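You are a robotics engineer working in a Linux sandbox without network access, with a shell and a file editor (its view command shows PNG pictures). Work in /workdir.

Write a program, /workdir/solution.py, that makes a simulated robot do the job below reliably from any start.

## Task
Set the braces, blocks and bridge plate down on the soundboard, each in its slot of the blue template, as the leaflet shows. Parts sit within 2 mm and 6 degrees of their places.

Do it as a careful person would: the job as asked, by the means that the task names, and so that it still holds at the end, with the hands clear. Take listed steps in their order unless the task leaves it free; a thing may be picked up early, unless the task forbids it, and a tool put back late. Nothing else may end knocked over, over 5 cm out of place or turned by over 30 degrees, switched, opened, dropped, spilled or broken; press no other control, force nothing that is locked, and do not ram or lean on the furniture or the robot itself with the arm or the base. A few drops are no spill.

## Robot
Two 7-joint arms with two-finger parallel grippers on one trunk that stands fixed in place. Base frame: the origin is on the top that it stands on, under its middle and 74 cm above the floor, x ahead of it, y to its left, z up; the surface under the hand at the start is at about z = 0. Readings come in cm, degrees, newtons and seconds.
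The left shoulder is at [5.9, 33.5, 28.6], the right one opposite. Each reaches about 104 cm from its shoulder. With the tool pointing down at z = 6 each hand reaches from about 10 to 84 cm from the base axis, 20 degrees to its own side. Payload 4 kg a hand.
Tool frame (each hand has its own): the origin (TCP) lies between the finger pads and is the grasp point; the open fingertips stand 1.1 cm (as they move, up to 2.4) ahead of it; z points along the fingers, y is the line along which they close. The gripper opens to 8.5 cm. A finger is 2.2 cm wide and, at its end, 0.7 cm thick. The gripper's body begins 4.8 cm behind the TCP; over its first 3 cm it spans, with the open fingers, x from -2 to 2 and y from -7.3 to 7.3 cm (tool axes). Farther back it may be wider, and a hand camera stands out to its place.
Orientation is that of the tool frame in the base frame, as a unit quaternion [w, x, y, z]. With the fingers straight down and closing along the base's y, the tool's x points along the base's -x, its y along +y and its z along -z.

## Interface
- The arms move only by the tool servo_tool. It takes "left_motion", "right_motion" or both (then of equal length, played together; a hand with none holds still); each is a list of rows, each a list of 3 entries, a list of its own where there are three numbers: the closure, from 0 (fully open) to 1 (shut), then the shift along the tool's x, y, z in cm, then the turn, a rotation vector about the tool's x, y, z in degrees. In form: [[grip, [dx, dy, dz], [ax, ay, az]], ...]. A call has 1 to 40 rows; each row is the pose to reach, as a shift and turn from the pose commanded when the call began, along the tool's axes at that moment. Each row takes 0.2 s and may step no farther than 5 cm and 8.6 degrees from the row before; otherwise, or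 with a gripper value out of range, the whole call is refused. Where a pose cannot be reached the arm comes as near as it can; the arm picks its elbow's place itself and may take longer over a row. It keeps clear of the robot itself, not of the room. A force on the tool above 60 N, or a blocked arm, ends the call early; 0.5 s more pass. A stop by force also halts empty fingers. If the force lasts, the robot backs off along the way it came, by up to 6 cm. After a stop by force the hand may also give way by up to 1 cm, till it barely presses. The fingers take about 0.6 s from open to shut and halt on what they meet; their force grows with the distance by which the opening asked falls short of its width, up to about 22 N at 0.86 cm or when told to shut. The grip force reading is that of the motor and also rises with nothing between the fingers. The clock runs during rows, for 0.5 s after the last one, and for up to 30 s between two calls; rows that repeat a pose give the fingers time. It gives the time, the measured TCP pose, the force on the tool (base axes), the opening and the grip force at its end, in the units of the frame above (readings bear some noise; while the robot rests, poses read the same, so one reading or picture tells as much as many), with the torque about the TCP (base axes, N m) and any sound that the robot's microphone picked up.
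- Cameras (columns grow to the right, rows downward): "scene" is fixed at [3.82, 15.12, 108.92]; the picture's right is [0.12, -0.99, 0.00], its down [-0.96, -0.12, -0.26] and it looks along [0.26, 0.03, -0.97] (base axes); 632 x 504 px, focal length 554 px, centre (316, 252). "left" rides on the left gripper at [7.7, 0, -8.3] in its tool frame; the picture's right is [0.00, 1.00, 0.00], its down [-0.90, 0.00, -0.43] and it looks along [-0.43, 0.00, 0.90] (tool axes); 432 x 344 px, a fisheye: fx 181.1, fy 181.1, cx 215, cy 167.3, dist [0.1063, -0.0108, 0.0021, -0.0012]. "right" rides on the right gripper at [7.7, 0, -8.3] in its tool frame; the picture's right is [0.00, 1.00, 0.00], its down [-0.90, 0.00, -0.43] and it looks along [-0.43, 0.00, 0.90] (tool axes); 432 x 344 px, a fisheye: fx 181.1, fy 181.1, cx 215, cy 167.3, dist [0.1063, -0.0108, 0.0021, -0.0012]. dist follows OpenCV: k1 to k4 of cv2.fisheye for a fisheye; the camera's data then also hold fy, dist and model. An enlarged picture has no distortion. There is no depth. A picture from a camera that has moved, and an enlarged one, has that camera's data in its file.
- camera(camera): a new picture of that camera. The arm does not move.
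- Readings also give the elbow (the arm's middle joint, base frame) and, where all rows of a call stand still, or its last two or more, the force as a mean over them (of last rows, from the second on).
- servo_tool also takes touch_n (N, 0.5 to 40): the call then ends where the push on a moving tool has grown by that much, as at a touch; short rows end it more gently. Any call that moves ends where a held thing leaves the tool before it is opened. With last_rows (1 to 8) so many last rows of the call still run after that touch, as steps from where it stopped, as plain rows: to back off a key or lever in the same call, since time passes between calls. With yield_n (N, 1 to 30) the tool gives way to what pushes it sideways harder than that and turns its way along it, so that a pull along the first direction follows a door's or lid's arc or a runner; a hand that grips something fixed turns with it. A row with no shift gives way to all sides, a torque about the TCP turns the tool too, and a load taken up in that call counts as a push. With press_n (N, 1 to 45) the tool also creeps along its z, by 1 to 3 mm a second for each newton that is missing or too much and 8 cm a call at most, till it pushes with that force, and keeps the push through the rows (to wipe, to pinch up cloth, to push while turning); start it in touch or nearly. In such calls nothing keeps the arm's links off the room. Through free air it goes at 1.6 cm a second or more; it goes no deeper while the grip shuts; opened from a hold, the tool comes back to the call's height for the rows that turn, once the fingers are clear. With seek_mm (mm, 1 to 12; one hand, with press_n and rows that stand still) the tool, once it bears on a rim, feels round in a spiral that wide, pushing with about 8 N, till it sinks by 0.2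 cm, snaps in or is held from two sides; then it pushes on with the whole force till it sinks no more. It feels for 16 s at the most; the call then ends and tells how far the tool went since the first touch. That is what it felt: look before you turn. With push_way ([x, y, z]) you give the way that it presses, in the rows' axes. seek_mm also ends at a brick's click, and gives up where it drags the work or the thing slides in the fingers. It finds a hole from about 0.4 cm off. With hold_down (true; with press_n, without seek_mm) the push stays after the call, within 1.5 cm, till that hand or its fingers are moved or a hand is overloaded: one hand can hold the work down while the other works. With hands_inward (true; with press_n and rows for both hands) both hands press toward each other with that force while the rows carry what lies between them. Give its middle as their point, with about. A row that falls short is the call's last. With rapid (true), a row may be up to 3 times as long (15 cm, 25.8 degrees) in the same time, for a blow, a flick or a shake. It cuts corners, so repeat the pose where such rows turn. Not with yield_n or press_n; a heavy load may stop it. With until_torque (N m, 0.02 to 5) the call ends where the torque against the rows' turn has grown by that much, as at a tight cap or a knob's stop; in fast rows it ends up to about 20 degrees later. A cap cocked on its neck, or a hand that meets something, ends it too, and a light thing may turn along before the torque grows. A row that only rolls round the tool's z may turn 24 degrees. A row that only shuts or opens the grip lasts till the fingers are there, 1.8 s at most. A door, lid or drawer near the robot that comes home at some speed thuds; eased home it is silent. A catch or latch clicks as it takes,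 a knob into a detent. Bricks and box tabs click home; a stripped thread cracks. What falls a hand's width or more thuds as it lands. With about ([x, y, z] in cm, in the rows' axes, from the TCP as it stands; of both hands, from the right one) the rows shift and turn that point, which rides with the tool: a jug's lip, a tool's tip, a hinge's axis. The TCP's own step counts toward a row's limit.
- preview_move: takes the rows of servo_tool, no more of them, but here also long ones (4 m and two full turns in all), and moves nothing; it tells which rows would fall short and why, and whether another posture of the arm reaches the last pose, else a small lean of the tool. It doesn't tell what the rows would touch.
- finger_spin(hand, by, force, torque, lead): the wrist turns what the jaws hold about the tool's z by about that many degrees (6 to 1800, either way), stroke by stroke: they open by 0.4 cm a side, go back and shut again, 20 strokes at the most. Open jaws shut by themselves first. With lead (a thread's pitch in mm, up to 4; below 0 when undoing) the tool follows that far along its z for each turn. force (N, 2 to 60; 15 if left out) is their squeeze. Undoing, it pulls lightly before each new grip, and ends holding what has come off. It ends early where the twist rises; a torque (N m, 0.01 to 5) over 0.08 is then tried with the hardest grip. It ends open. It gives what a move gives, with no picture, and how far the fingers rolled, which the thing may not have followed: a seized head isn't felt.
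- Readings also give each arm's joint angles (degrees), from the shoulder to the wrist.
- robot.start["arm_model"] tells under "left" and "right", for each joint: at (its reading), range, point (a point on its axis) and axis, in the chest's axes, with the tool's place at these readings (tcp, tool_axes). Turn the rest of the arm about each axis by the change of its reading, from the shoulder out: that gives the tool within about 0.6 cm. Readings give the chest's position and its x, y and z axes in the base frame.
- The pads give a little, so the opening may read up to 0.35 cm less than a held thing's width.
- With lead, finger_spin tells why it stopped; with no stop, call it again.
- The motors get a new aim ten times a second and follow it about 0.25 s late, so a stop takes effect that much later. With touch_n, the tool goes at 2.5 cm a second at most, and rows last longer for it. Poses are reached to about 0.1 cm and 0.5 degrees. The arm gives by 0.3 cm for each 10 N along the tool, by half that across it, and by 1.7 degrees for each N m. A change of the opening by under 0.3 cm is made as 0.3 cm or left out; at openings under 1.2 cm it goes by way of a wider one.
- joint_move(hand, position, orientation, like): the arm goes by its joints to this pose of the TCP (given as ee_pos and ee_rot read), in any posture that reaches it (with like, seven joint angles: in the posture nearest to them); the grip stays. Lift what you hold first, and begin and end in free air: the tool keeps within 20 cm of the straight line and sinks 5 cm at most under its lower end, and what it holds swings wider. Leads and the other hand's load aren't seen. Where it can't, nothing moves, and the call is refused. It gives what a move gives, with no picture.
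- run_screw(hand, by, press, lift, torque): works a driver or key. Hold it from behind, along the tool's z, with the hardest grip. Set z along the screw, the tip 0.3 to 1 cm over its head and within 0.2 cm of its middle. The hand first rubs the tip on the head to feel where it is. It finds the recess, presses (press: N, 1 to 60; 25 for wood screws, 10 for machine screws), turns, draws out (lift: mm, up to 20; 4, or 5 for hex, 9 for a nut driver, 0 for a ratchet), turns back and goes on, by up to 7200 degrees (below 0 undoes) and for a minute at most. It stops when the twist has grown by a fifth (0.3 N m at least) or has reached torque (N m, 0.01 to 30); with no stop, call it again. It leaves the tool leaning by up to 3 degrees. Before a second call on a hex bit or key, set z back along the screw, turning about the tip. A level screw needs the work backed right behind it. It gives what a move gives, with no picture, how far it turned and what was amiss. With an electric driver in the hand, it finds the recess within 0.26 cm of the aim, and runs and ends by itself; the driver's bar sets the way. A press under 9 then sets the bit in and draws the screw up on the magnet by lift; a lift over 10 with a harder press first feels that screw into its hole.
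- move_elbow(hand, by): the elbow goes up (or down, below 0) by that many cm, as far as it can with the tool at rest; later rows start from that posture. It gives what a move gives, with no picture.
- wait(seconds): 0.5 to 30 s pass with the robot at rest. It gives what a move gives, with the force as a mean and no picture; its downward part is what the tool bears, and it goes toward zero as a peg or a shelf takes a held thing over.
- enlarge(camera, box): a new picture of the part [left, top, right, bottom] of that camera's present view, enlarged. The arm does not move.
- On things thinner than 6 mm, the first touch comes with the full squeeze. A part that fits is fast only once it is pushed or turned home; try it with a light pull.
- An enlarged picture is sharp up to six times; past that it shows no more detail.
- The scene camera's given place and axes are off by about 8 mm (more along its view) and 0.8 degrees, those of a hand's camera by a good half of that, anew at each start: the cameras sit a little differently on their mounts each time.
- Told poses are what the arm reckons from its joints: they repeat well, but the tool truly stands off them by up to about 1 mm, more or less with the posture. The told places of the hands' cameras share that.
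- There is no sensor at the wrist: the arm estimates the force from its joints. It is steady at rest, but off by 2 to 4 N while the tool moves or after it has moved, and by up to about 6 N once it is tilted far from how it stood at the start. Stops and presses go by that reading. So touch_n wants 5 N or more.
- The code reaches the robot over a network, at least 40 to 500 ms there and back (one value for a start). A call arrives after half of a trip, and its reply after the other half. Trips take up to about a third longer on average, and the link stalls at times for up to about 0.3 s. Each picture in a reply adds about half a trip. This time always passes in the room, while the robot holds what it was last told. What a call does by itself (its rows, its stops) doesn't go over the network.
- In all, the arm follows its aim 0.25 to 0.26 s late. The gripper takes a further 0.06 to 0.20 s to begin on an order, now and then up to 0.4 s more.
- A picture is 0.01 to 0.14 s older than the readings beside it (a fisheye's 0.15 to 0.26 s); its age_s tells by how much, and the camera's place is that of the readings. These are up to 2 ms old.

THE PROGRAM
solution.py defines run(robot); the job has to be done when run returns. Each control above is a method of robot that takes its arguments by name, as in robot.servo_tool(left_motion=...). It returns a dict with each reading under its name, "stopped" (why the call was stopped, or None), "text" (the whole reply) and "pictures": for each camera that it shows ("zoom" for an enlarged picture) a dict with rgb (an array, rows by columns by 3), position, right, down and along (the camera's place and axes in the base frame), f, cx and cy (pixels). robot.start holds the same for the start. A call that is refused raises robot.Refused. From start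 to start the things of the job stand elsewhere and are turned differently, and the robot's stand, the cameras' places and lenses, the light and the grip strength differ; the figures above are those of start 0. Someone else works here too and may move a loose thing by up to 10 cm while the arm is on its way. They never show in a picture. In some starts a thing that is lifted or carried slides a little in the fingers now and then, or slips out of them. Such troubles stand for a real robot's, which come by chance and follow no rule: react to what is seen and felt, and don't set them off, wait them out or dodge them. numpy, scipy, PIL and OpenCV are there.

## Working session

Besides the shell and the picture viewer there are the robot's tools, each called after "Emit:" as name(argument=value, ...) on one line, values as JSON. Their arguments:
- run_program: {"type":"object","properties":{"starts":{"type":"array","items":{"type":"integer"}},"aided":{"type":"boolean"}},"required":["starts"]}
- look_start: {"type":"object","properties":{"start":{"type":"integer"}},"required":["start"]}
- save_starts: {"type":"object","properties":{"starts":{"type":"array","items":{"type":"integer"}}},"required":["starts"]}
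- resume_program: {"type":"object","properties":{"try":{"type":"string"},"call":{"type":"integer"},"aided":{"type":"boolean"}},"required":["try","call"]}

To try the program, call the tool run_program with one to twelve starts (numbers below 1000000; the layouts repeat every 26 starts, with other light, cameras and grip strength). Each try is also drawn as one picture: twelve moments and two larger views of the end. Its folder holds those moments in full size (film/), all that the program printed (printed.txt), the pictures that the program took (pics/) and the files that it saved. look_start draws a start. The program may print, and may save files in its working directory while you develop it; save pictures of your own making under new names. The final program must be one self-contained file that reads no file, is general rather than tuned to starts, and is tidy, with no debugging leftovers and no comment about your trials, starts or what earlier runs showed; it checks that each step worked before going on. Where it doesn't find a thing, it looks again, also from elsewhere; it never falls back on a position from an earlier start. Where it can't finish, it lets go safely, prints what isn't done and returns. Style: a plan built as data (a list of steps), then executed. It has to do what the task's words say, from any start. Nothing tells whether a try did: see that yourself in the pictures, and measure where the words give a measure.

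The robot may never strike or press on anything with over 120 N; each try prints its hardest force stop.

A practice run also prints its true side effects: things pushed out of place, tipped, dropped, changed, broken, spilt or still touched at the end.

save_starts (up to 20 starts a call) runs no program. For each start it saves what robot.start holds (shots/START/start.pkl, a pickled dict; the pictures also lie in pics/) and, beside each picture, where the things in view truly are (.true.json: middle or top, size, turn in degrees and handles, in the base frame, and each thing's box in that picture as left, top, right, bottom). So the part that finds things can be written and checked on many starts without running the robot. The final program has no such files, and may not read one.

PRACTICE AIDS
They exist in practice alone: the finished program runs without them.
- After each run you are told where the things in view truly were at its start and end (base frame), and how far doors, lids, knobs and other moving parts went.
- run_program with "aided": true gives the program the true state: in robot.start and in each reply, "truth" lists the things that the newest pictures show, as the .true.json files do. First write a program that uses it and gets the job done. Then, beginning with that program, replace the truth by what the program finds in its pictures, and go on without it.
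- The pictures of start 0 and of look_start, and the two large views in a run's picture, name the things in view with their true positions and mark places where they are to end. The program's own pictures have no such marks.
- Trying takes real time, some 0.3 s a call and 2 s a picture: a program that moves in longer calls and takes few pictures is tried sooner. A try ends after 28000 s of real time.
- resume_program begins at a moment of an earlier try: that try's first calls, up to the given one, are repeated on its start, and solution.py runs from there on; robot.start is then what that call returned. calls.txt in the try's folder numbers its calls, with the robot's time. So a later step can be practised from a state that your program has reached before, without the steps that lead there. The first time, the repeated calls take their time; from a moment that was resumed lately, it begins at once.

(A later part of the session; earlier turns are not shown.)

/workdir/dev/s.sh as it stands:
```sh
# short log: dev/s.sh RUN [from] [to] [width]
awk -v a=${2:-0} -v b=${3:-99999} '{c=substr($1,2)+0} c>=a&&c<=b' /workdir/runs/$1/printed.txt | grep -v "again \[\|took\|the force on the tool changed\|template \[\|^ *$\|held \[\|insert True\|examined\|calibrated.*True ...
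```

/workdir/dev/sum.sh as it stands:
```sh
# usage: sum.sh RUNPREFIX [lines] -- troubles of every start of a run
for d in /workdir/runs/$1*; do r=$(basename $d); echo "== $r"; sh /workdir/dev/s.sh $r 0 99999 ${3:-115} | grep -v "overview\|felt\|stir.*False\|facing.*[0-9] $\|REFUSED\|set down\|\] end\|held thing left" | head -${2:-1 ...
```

Emit:
run_program(starts=[28,31,32,34,35,36,41,42,47,48], aided=true)

```text
start 28: the program ran to its end; ended at 1976 s after 999 calls; force stops 0; side effects: none; picture: runs/036_start28/film.png
truly, at the start (base frame, cm): wide cross brace middle [24.7, 62.0, 0.8], turned 0.0 degrees; slim cross brace middle [-12.8, 44.8, 0.8], turned -90.0 degrees; transverse bar middle [28.0, 54.6, 0.9], turned 9.0 degrees; long tone bar middle [27.9, 59.4, 0.7], turned -3.0 degrees; short tone bar middle [4.2, 65.8, 0.7], turned -3.0 degrees; short brace middle [10.9, 72.8, 0.7], turned 175.0 degrees; short brace middle [34.9, 67.2, 0.7], turned 161.0 degrees; short brace middle [4.3, 48.2, 0.7], turned -175.0 degrees; short brace middle [27.7, 48.6, 0.7], turned -104.0 degrees; short brace middle [0.8, 44.2, 0.7], turned -45.0 degrees; short brace middle [25.4, 74.6, 0.7], turned 13.0 degrees; neck block middle [21.7, 48.0, 2.5], turned 43.0 degrees; tail block middle [4.6, 71.4, 2.5], turned 154.0 degrees; bridge plate middle [22.3, 66.9, 1.1], turned -81.0 degrees; base plate middle [28.9, -6.4, 2.2], turned -90.0 degrees; bar magnet middle [22.4, -6.4, 1.8], turned -90.0 degrees
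truly, at the end (base frame, cm): wide cross brace middle [7.9, 51.0, 0.8], turned 30.0 degrees; slim cross brace middle [-12.8, 44.8, 0.8], turned -90.0 degrees; transverse bar middle [28.0, 54.6, 0.9], turned 9.0 degrees; long tone bar middle [27.9, 59.4, 0.7], turned -3.0 degrees; short tone bar middle [4.2, 65.8, 0.7], turned -3.0 degrees; short brace middle [14.7, 25.9, 2.1], turned -135.0 degrees; short brace middle [29.4, 28.5, 2.1], turned 135.0 degrees; short brace middle [26.7, 25.8, 2.1], turned -45.0 degrees; short brace middle [24.9, 15.7, 2.1], turned 90.0 degrees; short brace middle [16.6, 15.7, 2.1], turned 90.0 degrees; short brace middle [12.1, 28.4, 2.1], turned 45.0 degrees; neck block middle [21.7, 48.0, 2.5], turned 43.0 degrees; tail block middle [4.6, 71.4, 2.5], turned 154.0 degrees; bridge plate middle [20.8, 29.2, 1.7], turned -90.0 degrees

start 31: the program ran to its end; ended at 1030 s after 565 calls; force stops 0; side effects: none; picture: runs/036_start31/film.png
truly, at the start (base frame, cm): wide cross brace middle [42.4, 27.7, 0.8], turned 4.0 degrees; slim cross brace middle [27.7, 22.3, 0.8], turned 0.0 degrees; transverse bar middle [40.2, 19.4, 0.9], turned 0.0 degrees; long tone bar middle [45.6, 13.5, 0.7], turned -9.0 degrees; short tone bar middle [12.4, 15.7, 0.7], turned -18.0 degrees; short brace middle [49.4, 9.1, 0.7], turned -19.0 degrees; short brace middle [21.3, 18.9, 0.7], turned 5.0 degrees; short brace middle [19.6, 32.3, 0.7], turned -96.0 degrees; short brace middle [26.2, 35.6, 0.7], turned -103.0 degrees; short brace middle [17.2, -2.2, 0.7], turned -158.0 degrees; short brace middle [23.4, 28.1, 0.7], turned 141.0 degrees; neck block middle [58.6, 31.6, 2.5], turned 137.0 degrees; tail block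 middle [34.5, 12.5, 2.5], turned -179.0 degrees; bridge plate middle [45.1, 35.6, 1.1], turned -106.0 degrees; leaflet middle [64.2, 3.0, 13.3], turned -90.0 degrees; plate rest middle [45.1, 35.6, 0.4], turned -106.0 degrees
truly, at the end (base frame, cm): wide cross brace middle [34.1, -9.6, 2.2], turned -45.0 degrees; slim cross brace middle [37.3, -9.6, 2.2], turned -135.0 degrees; transverse bar middle [35.7, -22.1, 2.3], turned 0.0 degrees; long tone bar middle [36.3, -1.5, 2.2], turned 11.0 degrees; short tone bar middle [34.4, 1.3, 2.2], turned 12.0 degrees; short brace middle [27.0, -6.5, 2.1], turned -135.0 degrees; short brace middle [31.5, -19.2, 2.1], turned 90.0 degrees; short brace middle [29.7, -9.2, 2.1], turned -135.0 degrees; short brace middle [44.4, -6.5, 2.1], turned -45.0 degrees; short brace middle [39.9, -19.2, 2.1], turned -90.0 degrees; short brace middle [41.7, -9.2, 2.1], turned 135.0 degrees; neck block middle [35.7, -25.3, 4.0], turned 90.0 degrees; tail block middle [35.7, 4.6, 4.0], turned 90.0 degrees; bridge plate middle [35.7, -5.8, 1.7], turned -89.0 degrees

start 32: the program ran to its end; ended at 924 s after 604 calls; force stops 0; side effects: none; picture: runs/036_start32/film.png
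truly, at the start (base frame, cm): wide cross brace middle [38.6, 18.8, 0.8], turned 0.0 degrees; slim cross brace middle [37.1, 23.6, 0.8], turned 0.0 degrees; transverse bar middle [42.5, 11.3, 0.9], turned -10.0 degrees; long tone bar middle [43.5, 15.6, 0.7], turned 6.0 degrees; short tone bar middle [49.9, 36.0, 0.7], turned 138.0 degrees; short brace middle [16.1, 26.0, 0.7], turned -178.0 degrees; short brace middle [26.3, 28.2, 0.7], turned -130.0 degrees; short brace middle [5.1, 16.3, 0.7], turned 82.0 degrees; short brace middle [14.9, 3.1, 0.7], turned -11.0 degrees; short brace middle [10.9, 26.3, 0.7], turned -176.0 degrees; short brace middle [34.6, 37.3, 0.7], turned 166.0 degrees; neck block middle [12.3, 15.1, 2.5], turned -109.0 degrees; tail block middle [21.7, 33.2, 2.5], turned -77.0 degrees; bridge plate middle [39.7, 30.2, 1.1], turned -127.0 degrees; leaflet middle [64.2, 0.2, 13.3], turned -92.0 degrees; plate rest middle [39.7, 30.2, 0.4], turned -127.0 degrees
truly, at the end (base frame, cm): wide cross brace middle [34.1, -9.6, 2.2], turned -45.0 degrees; slim cross brace middle [37.3, -9.7, 2.2], turned -135.0 degrees; transverse bar middle [35.7, -22.1, 2.3], turned 0.0 degrees; long tone bar middle [36.2, -1.5, 2.2], turned 11.0 degrees; short tone bar middle [34.4, 1.3, 2.2], turned 12.0 degrees; short brace middle [44.4, -6.5, 2.1], turned 135.0 degrees; short brace middle [41.7, -9.2, 2.1], turned 135.0 degrees; short brace middle [31.6, -19.3, 2.1], turned 90.0 degrees; short brace middle [39.9, -19.3, 2.1], turned 90.0 degrees; short brace middle [29.7, -9.2, 2.1], turned 45.0 degrees; short brace middle [27.0, -6.5, 2.1], turned 45.0 degrees; neck block middle [35.7, -25.3, 4.0], turned -90.0 degrees; tail block middle [35.7, 4.6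, 4.0], turned 90.0 degrees; bridge plate middle [35.7, -5.8, 1.7], turned -90.0 degrees

start 34: the program ran to its end; ended at 1481 s after 766 calls; force stops 0; side effects: none; picture: runs/036_start34/film.png
truly, at the start (base frame, cm): wide cross brace middle [41.4, 37.2, 0.8], turned -2.0 degrees; slim cross brace middle [39.7, 33.1, 0.8], turned 0.0 degrees; transverse bar middle [33.7, 27.8, 0.9], turned 14.0 degrees; long tone bar middle [5.0, 13.6, 0.7], turned -85.0 degrees; short tone bar middle [32.6, 49.1, 0.7], turned -178.0 degrees; short brace middle [45.1, 47.2, 0.7], turned -25.0 degrees; short brace middle [30.3, 41.1, 0.7], turned 54.0 degrees; short brace middle [15.7, 41.1, 0.7], turned -139.0 degrees; short brace middle [48.8, 22.3, 0.7], turned 72.0 degrees; short brace middle [54.4, 47.7, 0.7], turned -8.0 degrees; short brace middle [19.0, 22.4, 0.7], turned 115.0 degrees; neck block middle [14.2, 7.0, 2.5], turned 85.0 degrees; tail block middle [20.7, 37.9, 2.5], turned 54.0 degrees; bridge plate middle [42.1, 41.9, 1.1], turned -85.0 degrees; plate rest middle [42.1, 41.9, 0.4], turned -85.0 degrees; leaflet middle [63.3, 2.3, 13.3], turned -86.0 degrees
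truly, at the end (base frame, cm): wide cross brace middle [34.1, 0.4, 2.2], turned -45.0 degrees; slim cross brace middle [37.4, 0.4, 2.2], turned -135.0 degrees; transverse bar middle [35.8, -12.1, 2.3], turned 0.0 degrees; long tone bar middle [36.2, 8.5, 2.2], turned 11.0 degrees; short tone bar middle [34.3, 11.3, 2.2], turned -169.0 degrees; short brace middle [41.7, 0.9, 2.1], turned -45.0 degrees; short brace middle [31.6, -9.3, 2.1], turned -90.0 degrees; short brace middle [44.4, 3.6, 2.1], turned -45.0 degrees; short brace middle [27.0, 3.5, 2.1], turned -135.0 degrees; short brace middle [29.8, 0.9, 2.1], turned -135.0 degrees; short brace middle [39.9, -9.3, 2.1], turned 90.0 degrees; neck block middle [35.8, -15.3, 4.0], turned 90.0 degrees; tail block middle [35.6, 14.7, 4.0], turned 90.0 degrees; bridge plate middle [35.7, 4.2, 1.7], turned -90.0 degrees

start 35: the program ran to its end; ended at 838 s after 569 calls; force stops 0; side effects: none; picture: runs/036_start35/film.png
truly, at the start (base frame, cm): wide cross brace middle [35.7, 27.6, 0.8], turned -3.0 degrees; slim cross brace middle [39.6, 23.7, 0.8], turned 0.0 degrees; transverse bar middle [39.4, 18.9, 0.9], turned 7.0 degrees; long tone bar middle [18.8, 16.9, 0.7], turned 7.0 degrees; short tone bar middle [32.9, 11.4, 0.7], turned -15.0 degrees; short brace middle [16.5, 12.0, 0.7], turned -153.0 degrees; short brace middle [48.5, 12.2, 0.7], turned -102.0 degrees; short brace middle [10.2, 1.7, 0.7], turned -64.0 degrees; short brace middle [41.9, 12.4, 0.7], turned -128.0 degrees; short brace middle [11.7, 23.0, 0.7], turned -70.0 degrees; short brace middle [16.7, 29.2, 0.7], turned 145.0 degrees; neck block middle [30.6, 36.1, 2.5], turned -1.0 degrees; tail block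 middle [24.0, 21.7, 2.5], turned -104.0 degrees; bridge plate middle [43.3, 34.0, 1.1], turned -96.0 degrees; plate rest middle [43.3, 34.0, 0.4], turned -96.0 degrees; leaflet middle [64.4, 9.2, 13.3], turned -91.0 degrees
truly, at the end (base frame, cm): wide cross brace middle [34.1, -9.6, 2.2], turned -45.0 degrees; slim cross brace middle [37.3, -9.7, 2.2], turned -135.0 degrees; transverse bar middle [35.7, -22.1, 2.3], turned 0.0 degrees; long tone bar middle [36.2, -1.5, 2.2], turned 11.0 degrees; short tone bar middle [34.4, 1.3, 2.2], turned 11.0 degrees; short brace middle [44.4, -6.5, 2.1], turned -45.0 degrees; short brace middle [41.7, -9.2, 2.1], turned -45.0 degrees; short brace middle [31.6, -19.3, 2.1], turned 89.0 degrees; short brace middle [39.9, -19.2, 2.1], turned -90.0 degrees; short brace middle [29.7, -9.2, 2.1], turned -135.0 degrees; short brace middle [27.0, -6.5, 2.1], turned 46.0 degrees; neck block middle [35.7, -25.3, 4.0], turned -90.0 degrees; tail block middle [35.7, 4.6, 4.0], turned -90.0 degrees; bridge plate middle [35.7, -5.8, 1.7], turned -90.0 degrees

start 36: the program ran to its end; ended at 1321 s after 807 calls; force stops 0; side effects: none; picture: runs/036_start36/film.png
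truly, at the start (base frame, cm): wide cross brace middle [39.7, 27.0, 0.8], turned 0.0 degrees; slim cross brace middle [40.4, 9.6, 0.8], turned 179.0 degrees; transverse bar middle [43.8, 20.7, 0.9], turned -9.0 degrees; long tone bar middle [45.8, 14.5, 0.7], turned 9.0 degrees; short tone bar middle [13.3, 10.9, 0.7], turned -15.0 degrees; short brace middle [30.3, 34.3, 0.7], turned 52.0 degrees; short brace middle [4.9, 7.4, 0.7], turned -105.0 degrees; short brace middle [51.9, 5.5, 0.7], turned 128.0 degrees; short brace middle [29.4, 16.1, 0.7], turned 115.0 degrees; short brace middle [31.2, 22.6, 0.7], turned 152.0 degrees; short brace middle [30.5, 39.3, 0.7], turned 128.0 degrees; neck block middle [13.6, 27.4, 2.5], turned 121.0 degrees; tail block middle [22.2, 22.1, 2.5], turned 47.0 degrees; bridge plate middle [40.9, 33.5, 1.1], turned -99.0 degrees; plate rest middle [40.9, 33.5, 0.4], turned -99.0 degrees; leaflet middle [64.1, 2.3, 13.3], turned -90.0 degrees
truly, at the end (base frame, cm): wide cross brace middle [34.1, -9.6, 2.2], turned -45.0 degrees; slim cross brace middle [37.4, -9.6, 2.2], turned -135.0 degrees; transverse bar middle [35.7, -22.1, 2.3], turned 0.0 degrees; long tone bar middle [36.2, -1.5, 2.2], turned 11.0 degrees; short tone bar middle [34.4, 1.3, 2.2], turned 12.0 degrees; short brace middle [27.0, -6.5, 2.1], turned -135.0 degrees; short brace middle [29.7, -9.2, 2.1], turned -135.0 degrees; short brace middle [39.9, -19.2, 2.1], turned 90.0 degrees; short brace middle [31.6, -19.3, 2.1], turned 90.0 degrees; short brace middle [41.7, -9.2, 2.1], turned 135.0 degrees; short brace middle [44.4, -6.5, 2.1], turned 135.0 degrees; neck block middle [35.7, -25.3, 4.0], turned -89.0 degrees; tail block middle [35.7, 4.6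, 4.0], turned -90.0 degrees; bridge plate middle [35.7, -5.8, 1.7], turned -90.0 degrees

start 41: the program ran to its end; ended at 874 s after 593 calls; force stops 0; side effects: none; picture: runs/036_start41/film.png
truly, at the start (base frame, cm): wide cross brace middle [42.1, 49.1, 0.8], turned 12.0 degrees; slim cross brace middle [39.7, 33.1, 0.8], turned 0.0 degrees; transverse bar middle [37.1, 24.0, 0.9], turned 26.0 degrees; long tone bar middle [11.5, 6.6, 0.7], turned -12.0 degrees; short tone bar middle [10.7, 21.6, 0.7], turned 1.0 degrees; short brace middle [25.7, 38.2, 0.7], turned -72.0 degrees; short brace middle [4.4, 25.2, 0.7], turned 14.0 degrees; short brace middle [11.2, 27.0, 0.7], turned -168.0 degrees; short brace middle [10.8, 16.1, 0.7], turned -105.0 degrees; short brace middle [51.6, 38.0, 0.7], turned -70.0 degrees; short brace middle [42.5, 36.8, 0.7], turned -91.0 degrees; neck block middle [20.6, 46.4, 2.5], turned 5.0 degrees; tail block middle [46.7, 19.9, 2.5], turned -7.0 degrees; bridge plate middle [38.1, 41.8, 1.1], turned -92.0 degrees; plate rest middle [38.1, 41.8, 0.4], turned -92.0 degrees; leaflet middle [63.2, 13.4, 13.3], turned -89.0 degrees
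truly, at the end (base frame, cm): wide cross brace middle [34.1, 0.4, 2.2], turned -45.0 degrees; slim cross brace middle [37.3, 0.4, 2.2], turned -135.0 degrees; transverse bar middle [35.8, -12.1, 2.3], turned 0.0 degrees; long tone bar middle [36.2, 8.5, 2.2], turned 11.0 degrees; short tone bar middle [34.4, 11.3, 2.2], turned 12.0 degrees; short brace middle [27.0, 3.6, 2.1], turned -135.0 degrees; short brace middle [29.8, 0.8, 2.1], turned -135.0 degrees; short brace middle [31.6, -9.3, 2.1], turned 91.0 degrees; short brace middle [39.9, -9.3, 2.1], turned -90.0 degrees; short brace middle [44.4, 3.5, 2.1], turned -45.0 degrees; short brace middle [41.7, 0.8, 2.1], turned -45.0 degrees; neck block middle [35.7, -15.3, 4.0], turned -89.0 degrees; tail block middle [35.7, 14.7, 4.0], turned -90.0 degrees; bridge plate middle [35.7, 4.2, 1.7], turned -90.0 degrees

start 42: the program ran to its end; ended at 868 s after 557 calls; force stops 0; side effects: none; picture: runs/036_start42/film.png
truly, at the start (base frame, cm): wide cross brace middle [39.4, 26.4, 0.8], turned 3.0 degrees; slim cross brace middle [38.4, 22.8, 0.8], turned -3.0 degrees; transverse bar middle [42.7, 19.0, 0.9], turned -4.0 degrees; long tone bar middle [44.4, 14.9, 0.7], turned 1.0 degrees; short tone bar middle [23.2, 30.3, 0.7], turned -85.0 degrees; short brace middle [13.1, 15.1, 0.7], turned 78.0 degrees; short brace middle [41.6, 38.6, 0.7], turned -73.0 degrees; short brace middle [14.4, 26.7, 0.7], turned -49.0 degrees; short brace middle [21.2, 19.5, 0.7], turned -14.0 degrees; short brace middle [14.1, 0.5, 0.7], turned 112.0 degrees; short brace middle [18.4, 3.8, 0.7], turned -144.0 degrees; neck block middle [4.3, 19.8, 2.5], turned 56.0 degrees; tail block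 middle [34.1, 11.9, 2.5], turned 77.0 degrees; bridge plate middle [39.8, 32.0, 1.1], turned -101.0 degrees; plate rest middle [39.8, 32.0, 0.4], turned -101.0 degrees; leaflet middle [63.6, 6.1, 13.3], turned -91.0 degrees
truly, at the end (base frame, cm): wide cross brace middle [34.1, -9.6, 2.2], turned -45.0 degrees; slim cross brace middle [37.3, -9.6, 2.2], turned -135.0 degrees; transverse bar middle [35.7, -22.1, 2.3], turned 0.0 degrees; long tone bar middle [36.2, -1.5, 2.2], turned 11.0 degrees; short tone bar middle [34.4, 1.3, 2.2], turned -169.0 degrees; short brace middle [44.4, -6.5, 2.1], turned -45.0 degrees; short brace middle [27.0, -6.5, 2.1], turned -135.0 degrees; short brace middle [29.7, -9.2, 2.1], turned -135.0 degrees; short brace middle [41.7, -9.2, 2.1], turned 135.0 degrees; short brace middle [31.5, -19.2, 2.1], turned -90.0 degrees; short brace middle [39.9, -19.3, 2.1], turned -90.0 degrees; neck block middle [35.8, -25.3, 4.0], turned -90.0 degrees; tail block middle [35.7, 4.6, 4.0], turned 89.0 degrees; bridge plate middle [35.7, -5.8, 1.7], turned -90.0 degrees

start 47: the program ran to its end; ended at 985 s after 569 calls; force stops 0; side effects: none; picture: runs/036_start47/film.png
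truly, at the start (base frame, cm): wide cross brace middle [40.9, 36.9, 0.8], turned 3.0 degrees; slim cross brace middle [38.8, 31.9, 0.8], turned -1.0 degrees; transverse bar middle [44.2, 27.9, 0.9], turned -4.0 degrees; long tone bar middle [34.8, 51.2, 0.7], turned 11.0 degrees; short tone bar middle [57.2, 44.7, 0.7], turned 170.0 degrees; short brace middle [17.7, 25.2, 0.7], turned -71.0 degrees; short brace middle [21.0, 36.9, 0.7], turned -17.0 degrees; short brace middle [15.4, 14.2, 0.7], turned 158.0 degrees; short brace middle [38.0, 22.0, 0.7], turned 60.0 degrees; short brace middle [22.1, 30.6, 0.7], turned 155.0 degrees; short brace middle [15.9, 30.8, 0.7], turned -144.0 degrees; neck block middle [31.7, 24.0, 2.5], turned -22.0 degrees; tail block middle [24.8, 45.4, 2.5], turned 12.0 degrees; bridge plate middle [38.6, 42.8, 1.1], turned -93.0 degrees; plate rest middle [38.6, 42.8, 0.4], turned -93.0 degrees; leaflet middle [63.9, 12.6, 13.3], turned -91.0 degrees
truly, at the end (base frame, cm): wide cross brace middle [34.1, 0.4, 2.2], turned -45.0 degrees; slim cross brace middle [37.3, 0.3, 2.2], turned -135.0 degrees; transverse bar middle [35.7, -12.1, 2.3], turned 0.0 degrees; long tone bar middle [36.3, 8.5, 2.2], turned -169.0 degrees; short tone bar middle [34.4, 11.3, 2.2], turned -169.0 degrees; short brace middle [41.7, 0.8, 2.1], turned -45.0 degrees; short brace middle [27.1, 3.5, 2.1], turned -135.0 degrees; short brace middle [31.6, -9.3, 2.1], turned -90.0 degrees; short brace middle [39.9, -9.3, 2.1], turned 90.0 degrees; short brace middle [44.4, 3.6, 2.1], turned 135.0 degrees; short brace middle [29.7, 0.8, 2.1], turned 45.0 degrees; neck block middle [35.7, -15.3, 4.0], turned -90.0 degrees; tail block middle [35.7, 14.6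, 4.0], turned 90.0 degrees; bridge plate middle [35.7, 4.2, 1.7], turned -90.0 degrees

start 48: the program ran to its end; ended at 1154 s after 600 calls; force stops 0; side effects: none; picture: runs/036_start48/film.png
truly, at the start (base frame, cm): wide cross brace middle [31.6, 26.0, 0.8], turned 0.0 degrees; slim cross brace middle [33.8, 9.4, 0.8], turned -179.0 degrees; transverse bar middle [33.7, 22.2, 0.9], turned -2.0 degrees; long tone bar middle [46.5, 17.8, 0.7], turned 9.0 degrees; short tone bar middle [23.4, 18.2, 0.7], turned -13.0 degrees; short brace middle [30.6, 30.2, 0.7], turned 166.0 degrees; short brace middle [17.4, 4.5, 0.7], turned -178.0 degrees; short brace middle [40.8, 36.1, 0.7], turned 112.0 degrees; short brace middle [31.1, 34.3, 0.7], turned -33.0 degrees; short brace middle [16.3, 22.7, 0.7], turned 57.0 degrees; short brace middle [41.6, 12.6, 0.7], turned -10.0 degrees; neck block middle [47.0, 37.6, 2.5], turned 167.0 degrees; tail block middle [17.0, 39.9, 2.5], turned -1.0 degrees; bridge plate middle [47.9, 30.7, 1.1], turned -97.0 degrees; leaflet middle [64.7, 2.7, 13.3], turned -90.0 degrees; plate rest middle [47.9, 30.7, 0.4], turned -97.0 degrees
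truly, at the end (base frame, cm): wide cross brace middle [34.1, -9.6, 2.2], turned -45.0 degrees; slim cross brace middle [37.4, -9.6, 2.2], turned -135.0 degrees; transverse bar middle [35.7, -22.1, 2.3], turned 0.0 degrees; long tone bar middle [36.2, -1.5, 2.2], turned 11.0 degrees; short tone bar middle [34.4, 1.3, 2.2], turned 12.0 degrees; short brace middle [44.4, -6.5, 2.1], turned 135.0 degrees; short brace middle [31.6, -19.2, 2.1], turned -90.0 degrees; short brace middle [27.0, -6.5, 2.1], turned 45.0 degrees; short brace middle [29.8, -9.2, 2.1], turned -135.0 degrees; short brace middle [41.7, -9.2, 2.1], turned -45.0 degrees; short brace middle [39.9, -19.3, 2.1], turned -90.0 degrees; neck block middle [35.7, -25.3, 4.0], turned 90.0 degrees; tail block middle [35.7, 4.7, 4.0], turned -90.0 degrees; bridge plate middle [35.7, -5.8, 1.7], turned -90.0 degrees
```

```bash
cd /workdir; ls; ls runs | tail -15; wc -l src/*; sh dev/sum.sh 036 12 200
```

```text
dev
pics
runs
shots
solution.py
src
start0
035_start24
035_start25
035_start26
035_start27
035_start30
036_start28
036_start31
036_start32
036_start34
036_start35
036_start36
036_start41
036_start42
036_start47
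036_start48
   125 src/10_geometry.py
   216 src/20_model.py
   145 src/30_arm.py
   240 src/40_vision.py
   313 src/45_parts.py
   188 src/50_room.py
   146 src/60_hand.py
   276 src/70_grasp.py
   312 src/80_worker.py
   416 src/90_job.py
  2377 total
== 036_start28
[345 293s]    seated? [None]
[345 293s]    seated? []
[379 316s]      SEEK: it sank and bears again, or is held from two sides; the comm
[387 320s]    seated? [True_, False_]
[393 325s]    seated? [False_, False_]
[396 328s] Trouble: the wide cross brace does not sit in its slot.
[468 386s]      SEEK: it sank and bears again, or is held from two sides; the comm
[476 390s]    seated? [True_, False_]
[482 396s]    seated? [False_, False_]
[485 398s] Trouble: the wide cross brace does not sit in its slot.
[558 452s]    held None
[563 455s]    held None
== 036_start31
[565 437s] All parts sit in their slots.
== 036_start32
[482 353s] Trouble: the tail block slipped out of the fingers.
[492 363s]    discovered tail block FALLEN1 [26.87 35.93  0.  ] 139.1 0.77
[604 444s] All parts sit in their slots.
== 036_start34
[151 152s] Trouble: the short brace slipped out of the fingers.
[169 167s]    discovered short brace FALLEN1 [51.68 -3.73  0.  ] -92.1 0.95
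[289 265s] Trouble: the short brace slipped out of the fingers.
[308 282s]    discovered short brace [44.03 27.02  0.  ] 29.9 0.88
[762 627s] All parts sit in their slots.
== 036_start35
[115 110s] Trouble: there is no room for the fingers at the short brace.
[569 389s] All parts sit in their slots.
== 036_start36
[232 190s] Trouble: the short brace slipped out of the fingers.
[242 198s]    discovered short brace FALLEN1 [26.67 -0.68  1.85] -81.1 0.94
[309 255s] Trouble: the short brace slipped out of the fingers.
[320 264s]    discovered short brace FALLEN1 [44.25 16.92  0.  ] -161.8 0.89
[708 520s] Trouble: the neck block slipped out of the fingers.
[722 529s]    discovered neck block FALLEN1 [4.75 9.62 0.  ] -98.5 0.82
[793 592s]      {'press_n': 6, 'seek_mm': 2} STOP None
[805 602s] All parts sit in their slots.
== 036_start41
[593 431s] All parts sit in their slots.
== 036_start42
[306 256s] Trouble: the wide cross brace is not where it was.
[310 260s]    discovered wide cross brace [36.66 27.71  0.  ] 1.7 0.86
[513 395s]      {'press_n': 6, 'seek_mm': 2} STOP None
[555 422s] All parts sit in their slots.
== 036_start47
[299 242s] Trouble: the wide cross brace is not where it was.
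[303 246s]    discovered wide cross brace [34.83 39.52  0.  ] 2.7 0.85
[569 440s] All parts sit in their slots.
== 036_start48
[341 313s]    grip missed: 1.15 for 0.70
[342 314s] Trouble: the fingers missed the slim cross brace.
[347 317s]    discovered wide cross brace [33.88  9.78  0.  ] -172.3 0.93
[599 500s] All parts sit in their slots.
```

```bash
cd /workdir; cat src/10_* src/20_* src/30_*
```

```text
"""Braces a guitar soundboard: every part goes into its slot of the blue template.

Lengths are in cm, angles in degrees; a pose is a 4 x 4 matrix in the base frame.
The hand cameras are calibrated on the template, the parts are found by colour and
measured by their edges, and each one is lined up with its slot as the camera sees both.
"""
import contextlib
import copy
import functools
import itertools
from collections import Counter
from dataclasses import dataclass, replace

import cv2
import numpy as np
from scipy.interpolate import CubicSpline
from scipy.spatial.distance import cdist
from scipy.spatial.transform import Rotation


# ---------------------------------------------------------------- geometry

def rot(turn):
    """The rotation matrix of a rotation vector."""
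    return cv2.Rodrigues(np.radians(np.asarray(turn, float)))[0]


def turn_of(matrix):
    """The rotation vector of a rotation matrix or a pose."""
    return Rotation.from_matrix(matrix[:3, :3]).as_rotvec(degrees=True)


def pose(shift=(0, 0, 0), turn=(0, 0, 0)):
    out = np.eye(4)
    out[:3, :3], out[:3, 3] = rot(turn), shift
    return out


def flat(x, y, z, yaw):
    return pose((x, y, z), (0, 0, yaw))


def from_axes(origin, axes):
    out = np.eye(4)
    out[:3, :3], out[:3, 3] = Rotation.from_matrix(np.transpose(axes)).as_matrix(), origin
    return out


def inv(frame):
    out = np.eye(4)
    out[:3, :3], out[:3, 3] = frame[:3, :3].T, -frame[:3, 3] @ frame[:3, :3]
    return out


def move(frame, points):
    return np.asarray(points) @ frame[:3, :3].T + frame[:3, 3]


def local(frame, points):
    return (np.asarray(points) - frame[:3, 3]) @ frame[:3, :3]


def shifted(frame, shift):
    return pose(shift) @ frame


def raised(frame, by):
    return shifted(frame, (0, 0, by))


def between(a, b, share):
    """The pose that far along the straight way from a to b."""
    step = inv(a) @ b
    return a @ pose(step[:3, 3] * share, turn_of(step) * share)


def heading(vector):
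    return np.degrees(np.arctan2(vector[1], vector[0]))


def wrap(angle, period=360):
    return (angle + period / 2) % period - period / 2


def unit(vectors):
    return vectors / np.maximum(np.linalg.norm(vectors, axis=-1, keepdims=True), 1e-9)


def gap_between(a, b):
    """How far two poses are apart: distance and angle."""
    return np.linalg.norm(a[:3, 3] - b[:3, 3]), np.linalg.norm(turn_of(inv(a) @ b))


def tangents(loop):
    return unit(np.roll(loop, -1, axis=0) - np.roll(loop, 1, axis=0))


def along_sides(polygon, spacing, margin):
    """Points on the sides of a closed polygon, clear of its corners, and the sides' directions."""
    points, ways = [], []
    for a, b in zip(polygon, np.roll(polygon, -1, axis=0)):
        length = np.linalg.norm(b - a)
        if length > 2 * margin:
            runs = np.linspace(margin, length - margin, max(3, int(length / spacing)))
            points += [a + unit(b - a) * run for run in runs]
            ways += [unit(b - a)] * len(runs)
    return np.array(points), np.array(ways)


def robust_fit(errors, start, spread, scale, rounds=4):
    """Gauss-Newton on errors(x), with outliers weighed down and a prior of `spread` about zero."""
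    x = np.array(start, float)
    first = errors(x)
    slopes = np.array([(errors(x + 1e-4 * step) - first) / 1e-4 for step in np.eye(len(x))]).T
    prior = np.diag(1 / np.square(spread))
    for _ in range(rounds):
        miss = errors(x)
        weight = 1 / (scale ** 2 + miss ** 2)
        x -= np.linalg.solve(slopes.T @ (slopes * weight[:, None]) + prior,
                             slopes.T @ (weight * miss) + prior @ x)
    return x


POINTING_DOWN = pose(turn=(0, 180, 0))
HALF_TURN = pose(turn=(0, 0, 180))


# ---------------------------------------------------------------- the parts and the template

BOARD_TOP = 1.2
TEMPLATE_TOP = 1.85
SLOT_DEPTH = 0.4
SLOT_PLAY = 0.05
NOTCH_X = 2.26
REST_SIZE = (4.4, 3.2, 0.8)


@dataclass(eq=False)
class Shape:
    """A kind of part. Its frame lies in the middle of the underside, with x along it and z up."""
    name: str
    corners: np.ndarray      # the first four go round the underside
    pale: bool               # spruce, or else a dark wood
    tip_height: float        # where the fingertips take it, over the underside
    reversible: bool = True  # fits its slot either way round
    notch_z: float = 0       # the height of the middle of its notch, which lies at NOTCH_X

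    def size(self):
        return np.ptp(self.corners, axis=0)

    @property
    def slender(self):
        return self.pale and self.size[0] > 6

    def edge_points(self):
        return np.vstack([along_sides(ring, 1.0, 0)[0] for ring in (self.corners[:4], self.corners[-4:])])


def rectangle(length, width, z):
    return np.array([(x * length / 2, y * width / 2, z) for x, y in ((-1, -1), (1, -1), (1, 1), (-1, 1))])


def cuboid(length, width, height):
    return np.vstack([rectangle(length, width, 0), rectangle(length, width, height)])


def brace(name, length, width, height, notch_z=0):
    ridge = rectangle(length - 2 * min(0.22 * length, 3.5), width, height)
    return Shape(name, np.vstack([cuboid(length, width, 0.6), ridge]), True, 0.6, not notch_z, notch_z)


PLATE = Shape("bridge plate", np.array([(x, y, z) for z in (0, 0.5) for x, y in
                                        ((-2.8, -1.2), (2.8, -1.2), (5.2, 1.2), (-5.2, 1.2))]),
              pale=False, tip_height=0.12, reversible=False)
SHORT_BRACE = brace("short brace", 3.4, 0.6, 1.3)
WIDE_BRACE = brace("wide cross brace", 23.8, 0.9, 1.5, notch_z=1.1)
SLIM_BRACE = brace("slim cross brace", 23.8, 0.7, 1.5, notch_z=0.35)
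LONG_TONE_BAR = brace("long tone bar", 13.26, 0.6, 1.4)
SHORT_TONE_BAR = brace("short tone bar", 10.0, 0.6, 1.4)
TRANSVERSE_BAR = brace("transverse bar", 15.6, 0.9, 1.7)
TAIL_BLOCK = Shape("tail block", cuboid(3.8, 1.4, 5), pale=False, tip_height=2.2)
NECK_BLOCK = Shape("neck block", cuboid(4.6, 2.6, 5), pale=False, tip_height=2.2)


@dataclass(eq=False)
class Step:
    """A part and its slot. The template's frame lies on top at the crossing, x toward the neck."""
    shape: Shape
    x: float
    y: float
    yaw: float

    @property
    def seat(self):
        return flat(self.x, self.y, -SLOT_DEPTH, self.yaw)

    @property
    def rim(self):
        corners = self.shape.corners[:4]
        ahead, behind = (unit(np.roll(corners, by, axis=0) - corners) for by in (-1, 1))
        outward = -(ahead + behind) / np.cross(ahead, behind)[:, 2:]
        return move(raised(self.seat, SLOT_DEPTH), corners + SLOT_PLAY * outward)


# In the order of the leaflet.
PLAN = [
    Step(PLATE, -5.407, 0, 90),
    Step(SHORT_BRACE, 8.06, 4.16, 0),
    Step(SHORT_BRACE, 8.06, -4.16, 0),
    Step(SHORT_BRACE, -2.024, 5.99, 45),
    Step(SHORT_BRACE, -4.726, 8.694, 45),
    Step(SHORT_BRACE, -2.024, -5.99, -45),
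    Step(SHORT_BRACE, -4.726, -8.694, -45),
    Step(WIDE_BRACE, -1.6, -1.6, 45),
    Step(SLIM_BRACE, -1.6, 1.6, -45),
    Step(LONG_TONE_BAR, -9.71, 0.5, 101.31),
    Step(SHORT_TONE_BAR, -12.51, -1.3, 101.53),
    Step(TRANSVERSE_BAR, 10.915, 0, 90),
    Step(TAIL_BLOCK, -15.815, 0, 90),
    Step(NECK_BLOCK, 14.12, 0, 90),
]

BOARD_CORNERS = cuboid(37, 28, BOARD_TOP) - (0.5, 0, TEMPLATE_TOP)
HALF_OUTLINE = [(16.3, 0), (16.04, 4.18), (14.13, 8.11), (9.36, 9.51), (3.91, 8.44), (-0.29, 9.32),
                (-3.97, 11.41), (-7.17, 12.47), (-10.8, 12.33), (-14.56, 10.15), (-16.89, 5.51), (-17.51, 0)]


def template_outline():
    """Clockwise, so that the blue lies to the right of it, as of the slots' rims."""
    knots = [(x, -y, 0) for x, y in HALF_OUTLINE] + [(x, y, 0) for x, y in HALF_OUTLINE[-2::-1]]
    curve = CubicSpline(np.linspace(0, 1, len(knots)), knots, bc_type="periodic")
    return curve(np.linspace(0, 1, 480, endpoint=False))


OUTLINE = template_outline()
SOUNDHOLE = np.array([move(flat(5.91, 0, 0, angle), (3.1, 0, 0)) for angle in range(0, 360, 8)])


def template_edges():
    """Points on the edges of the blue, and the edges' directions."""
    runs = [along_sides(step.rim, 0.22, 0.18) for step in PLAN]
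    runs += [(curve, tangents(curve)) for curve in (OUTLINE, SOUNDHOLE)]
    points, ways = (np.vstack(column) for column in zip(*runs))
    off_crossing = np.linalg.norm(points, axis=1) > 0.9
    return points[off_crossing], ways[off_crossing]


TEMPLATE_EDGES = template_edges()


class Area:
    """A level surface at the height `top`, drawn from polygons in the template's frame."""

    def __init__(self, top, filled, cleared=()):
        outside = np.ones((801, 801), np.uint8)
        for polygons, value in (([filled], 0), (cleared, 1)):
            for polygon in polygons:
                cv2.fillPoly(outside, [(polygon[:, :2] * 20 + 400).round().astype(np.int32)], value)
        self.top, self.distances = top, cv2.distanceTransform(outside, cv2.DIST_L2, 5) / 20

    def distance(self, points):
        """How far the points are from it, seen from above."""
        mapped = points[..., :2].clip(-20, 20)
        columns, rows = np.moveaxis((mapped * 20 + 400).round().astype(int), -1, 0)
        return self.distances[rows, columns] + abs(points[..., :2] - mapped).max(axis=-1)

    def under(self, points):
        return self.distance(points) == 0


BLUE = Area(TEMPLATE_TOP, OUTLINE, [SOUNDHOLE] + [step.rim for step in PLAN])
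BLUE_OR_PLATE = Area(TEMPLATE_TOP, OUTLINE, [SOUNDHOLE] + [step.rim for step in PLAN if step.shape is not PLATE])
TEMPLATE = Area(TEMPLATE_TOP, OUTLINE, [SOUNDHOLE])
SOUNDBOARD = Area(TEMPLATE_TOP - SLOT_DEPTH, OUTLINE + np.cross((0, 0, 0.8), tangents(OUTLINE)), [SOUNDHOLE])
BOARD = Area(BOARD_TOP, BOARD_CORNERS[:4])
LAYERS = (BOARD, SOUNDBOARD, TEMPLATE)


@dataclass(eq=False)
class Stance:
    """A way in which a shape can lie on a level surface."""
    shape: Shape
    frame: np.ndarray  # of the part, over the middle of the face that it lies on
    falls: int         # quarter turns away from standing

    @property
    def standing(self):
        return not self.falls

    @property
    def righted(self):
        """The stance that is a quarter turn nearer to standing."""
        return stances_of(self.shape)[max(0, self.falls - 1)]

    def size(self):
        return np.ptp(move(self.frame, self.shape.corners), axis=0)


@functools.cache
def stances_of(shape):
    """Standing, on its side, and then a brace upside down or a block on its edge."""
    length, width, height = shape.size
    ways = [(pose(), 0), (pose((0, height / 2, width / 2), (90, 0, 0)), 1),
            (pose((0, 0, height), (180, 0, 0)), 2) if shape.pale else (pose((-height / 2, 0, length / 2), (0, 90, 0)), 1)]
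    return [Stance(shape, *way) for way in ways[:1 if shape is PLATE else 3]]


def standing(shape):
    return stances_of(shape)[0]


@dataclass(eq=False)
class Part:
    stance: Stance
    foot: np.ndarray            # the middle of the face that it lies on
    facing_known: bool = False  # of a cross brace: its notch has been seen
    tumbled: bool = False       # it may have fallen, so its stance is not taken for granted

    @property
    def unclear(self):
        """Whether it has to be seen from the side before it goes into a slot."""
        return self.shape.pale and self.tumbled or self.shape.notch_z > 0 and not self.facing_known

    @property
    def shape(self):
        return self.stance.shape

    @property
    def frame(self):
        return self.foot @ self.stance.frame

    @property
    def corners(self):
        return move(self.frame, self.shape.corners)

    @property
    def middle(self):
        return move(self.foot, (0, 0, self.stance.size[2] / 2))


# ---------------------------------------------------------------- the robot's shape

FULL_OPENING = 8.5
PAD_WIDTH = 2.2
LENS = np.array((7.7, 0, -8.3))
LENS_AXIS = np.array((-0.43, 0, 0.9))
ELBOW_ROOM = 8.2  # the radius that the elbow's housing takes up
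BACKWARD = 135    # with its first joint beyond this, an arm is hemmed in by the camera post
PARKING = np.array((0, -20, 0, 75, 0, 90, 0.0))  # high over its own foot, out of the other arm's way


def tip_reach(opening):
    """How far the fingertips stand ahead of the TCP: they swing on a parallel linkage."""
    return np.sqrt(5.715 ** 2 - (opening / 2 - 0.49) ** 2) - 3.265


def beads(a, b, radius, spacing=None):
    """Spheres (x, y, z, radius) along a line."""
    count = int(np.linalg.norm(np.subtract(b, a)) / (spacing or radius * 0.7)) + 2
    return np.c_[np.linspace(a, b, count), np.full(count, radius)]


def as_spheres(points):
    points = np.reshape(points, (-1, 3))
    return np.c_[points, np.zeros(len(points))]


def placed(frames, spheres):
    """The spheres, riding on one pose or on each of many."""
    centres = spheres[:, :3] @ np.swapaxes(frames[..., :3, :3], -1, -2) + frames[..., None, :3, 3]
    return np.concatenate([centres, np.broadcast_to(spheres[:, 3:], centres[..., :1].shape)], axis=-1)


def lowest(spheres):
    return (spheres[:, 2] - spheres[:, 3]).min()


@functools.cache
def hand_shape(opening):
    """Spheres that fill the gripper and its cameras, in the tool frame."""
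    half, tip = opening / 2, tip_reach(opening)
    swing = np.arcsin(3.76 / 5.715) - np.arcsin((half - 0.49) / 5.715) - np.radians(6.8)
    knuckle = (3.06 + 3.17 * np.cos(swing), -8.35 + 3.17 * np.sin(swing))
    joint = (half + 2.55, tip - 5.1)
    finger = [beads((-1.05, half + out, tip - up), (1.05, half + out, tip - up), 0.05, 0.6)
              for up in (0.05, 0.6, 1.2, 1.8) for out in (0.05, 0.68 + 0.3 * up)]
    for x in (-0.6, 0.6):
        finger += [beads((x, half + 0.8, tip - 2.6), (x, *joint), 0.8, 0.8),
                   beads((x, *joint), (x, *knuckle), 0.85, 0.8),
                   beads((x, *knuckle), (x, 3.06, -8.35), 0.8, 1.2),
                   beads((2 * x, half + 0.8, tip - 3.6), (2 * x, 1.3, -7.7), 0.8, 1.5)]
    finger = np.vstack(finger)
    return np.vstack([finger, finger * (1, -1, 1, 1),
                      beads((0, -1.8, -6.8), (0, 1.8, -6.8), 2.0),
                      beads((0, 0, -10.5), (0, 0, -17), 4.0),
                      beads((5.3, -2.8, -15.1), (5.3, 2.8, -15.1), 2.1),
                      beads((4.0, 0, -11.5), (7.0, 0, -10.5), 1.2),
                      [(8.7, 0, -10, 2.3)]])


def loaded_hand(opening, shape, held):
    """The spheres of the gripper, and points along the edges of the part that it holds at the pose `held`."""
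    return np.vstack([hand_shape(round(opening, 1)), as_spheres(move(held, shape.edge_points))])


HAND_ROUGHLY = np.array([(0, 0, -1, 4.5), (0, -4, -6, 4), (0, 4, -6, 4), (2, 0, -14, 6.5), (8, 0, -10, 3)])
CAMERA_POST = np.vstack([beads((0, 0, 0), (0, 0, 8), 5.2, 2), beads((0, 0, 12), (-22, 0, 100), 3.0, 3),
                         beads((-10, -1.5, 12), (6.6, -1.5, 12), 1.8, 2), beads((-10, 1.5, 12), (6.6, 1.5, 12), 1.8, 2)])


class Chain:
    """The joints of one arm."""

    def __init__(self, model, chest):
        self.zero = np.array(model["at"], float)
        self.points = move(chest, model["point"])
        self.axes = unit(np.array(model["axis"]) @ chest[:3, :3].T)
        self.tool = chest @ from_axes(model["tcp"], model["tool_axes"])
        self.range = np.array(model["range"], float)
        self.handy_range = (np.maximum(self.range[:, 0] + 3, (-180, -45, -120, 30, -120, -20, -180)),
                            self.range[:, 1] - 3)
        self.shoulder = np.r_[self.points[0, :2], self.points[1, 2]]
        self.upper, self.fore = (np.linalg.norm(self.points[a] - self.points[a + 2]) for a in (1, 3))
        self.hand = np.linalg.norm(self.tool[:3, 3] - self.points[5])
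        foot = self.shoulder * (1, 1, 0)
        self.column = np.vstack([beads(foot, foot + (0, 0, 17), 4.8, 1.7),
                                 beads(foot - (1.5, 0, 0), foot - (1.5, 0, -9), 4.2, 3),
                                 beads(foot + (0, 0, 21), self.shoulder, 6.0)])

    def forward(self, angles):
        """The tool's pose, and a point and the axis of each joint; for one posture or many."""
        turns = np.subtract(angles, self.zero)[..., None] * self.axes
        links = np.zeros(turns.shape[:-1] + (4, 4))
        links[..., :3, :3] = Rotation.from_rotvec(turns.reshape(-1, 3), True).as_matrix().reshape(turns.shape + (3,))
        links[..., :3, 3] = self.points - (links[..., :3, :3] @ self.points[..., None])[..., 0]
        links[..., 3, 3] = 1
        for joint in range(1, 7):
            links[..., joint, :, :] = links[..., joint - 1, :, :] @ links[..., joint, :, :]
        points = (links[..., :3, :3] @ self.points[..., None])[..., 0] + links[..., :3, 3]
        return links[..., 6, :, :] @ self.tool, points, (links[..., :3, :3] @ self.axes[..., None])[..., 0]

    def slack(self, angles):
        """The least distance of a joint from the end of its range."""
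        return min((angles - self.range[:, 0]).min(), (self.range[:, 1] - angles).min())

    def follow(self, goal, angles):
        """The posture next to `angles`, with the same swivel, that puts the tool at `goal`; or None."""
        angles, free = np.array(angles, float), [0, 1, 3, 4, 5, 6]
        for _ in range(15):
            tool, points, axes = self.forward(angles)
            miss = np.r_[goal[:3, 3] - tool[:3, 3], np.radians(turn_of(goal @ inv(tool))) * 30]
            if np.linalg.norm(miss) < 0.03:
                return angles
            slopes = np.c_[np.cross(axes, tool[:3, 3] - points), axes * 30].T[:, free]
            step = np.degrees(slopes.T @ np.linalg.solve(slopes @ slopes.T + np.eye(6), miss))
            angles[free] += step * min(1, 30 / abs(step).max())
        return None

    def posture(self, goal, swivel=0):
        """An elbow-up posture for `goal`, well within the joints' ranges; or None."""
        reach = goal[:3, 3] - self.hand * goal[:3, 2] - self.shoulder
        span = np.linalg.norm(reach)
        cosine = (span ** 2 - self.upper ** 2 - self.fore ** 2) / (2 * self.upper * self.fore)
        if not np.cos(np.radians(self.range[3, 1] - 2)) < cosine < 0.96:
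            return None
        bend = np.degrees(np.arccos(cosine))
        lift = np.degrees(np.arcsin(reach[2] / span) + np.arccos(
            (span ** 2 + self.upper ** 2 - self.fore ** 2) / (2 * span * self.upper)))
        angles = np.array([heading(reach) * self.axes[0, 2], 90 - lift, swivel, bend, 0, 90 + lift - bend, 0])
        tool, _, axes = self.forward(angles)
        angles[6] = heading((inv(tool) @ goal)[:2, 0]) * np.sign(axes[6] @ tool[:3, 2])
        angles = self.follow(goal, angles)
        return None if angles is None or self.slack(wrap(angles)) < 3 else wrap(angles)

    def body(self, angles, riding):
        """Spheres of the upper arm, forearm and wrist, and of what rides on the tool, for each posture."""
        tools, points, _ = self.forward(np.atleast_2d(angles))
        links = []
        for a, b, shares, radius in ((1, 3, np.linspace(0.5, 1, 5), 6.3), (3, 3, np.zeros(1), ELBOW_ROOM),
                                     (3, 5, np.linspace(0, 1, 8), 5.0), (5, 6, np.linspace(0, 1, 7), 4.3)):
            centres = points[:, a, None] + shares[:, None] * (points[:, b] - points[:, a])[:, None]
            links.append(np.dstack([centres, np.full(centres.shape[:2], radius)]))
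        return np.concatenate(links + [placed(tools, riding)], axis=1)
```

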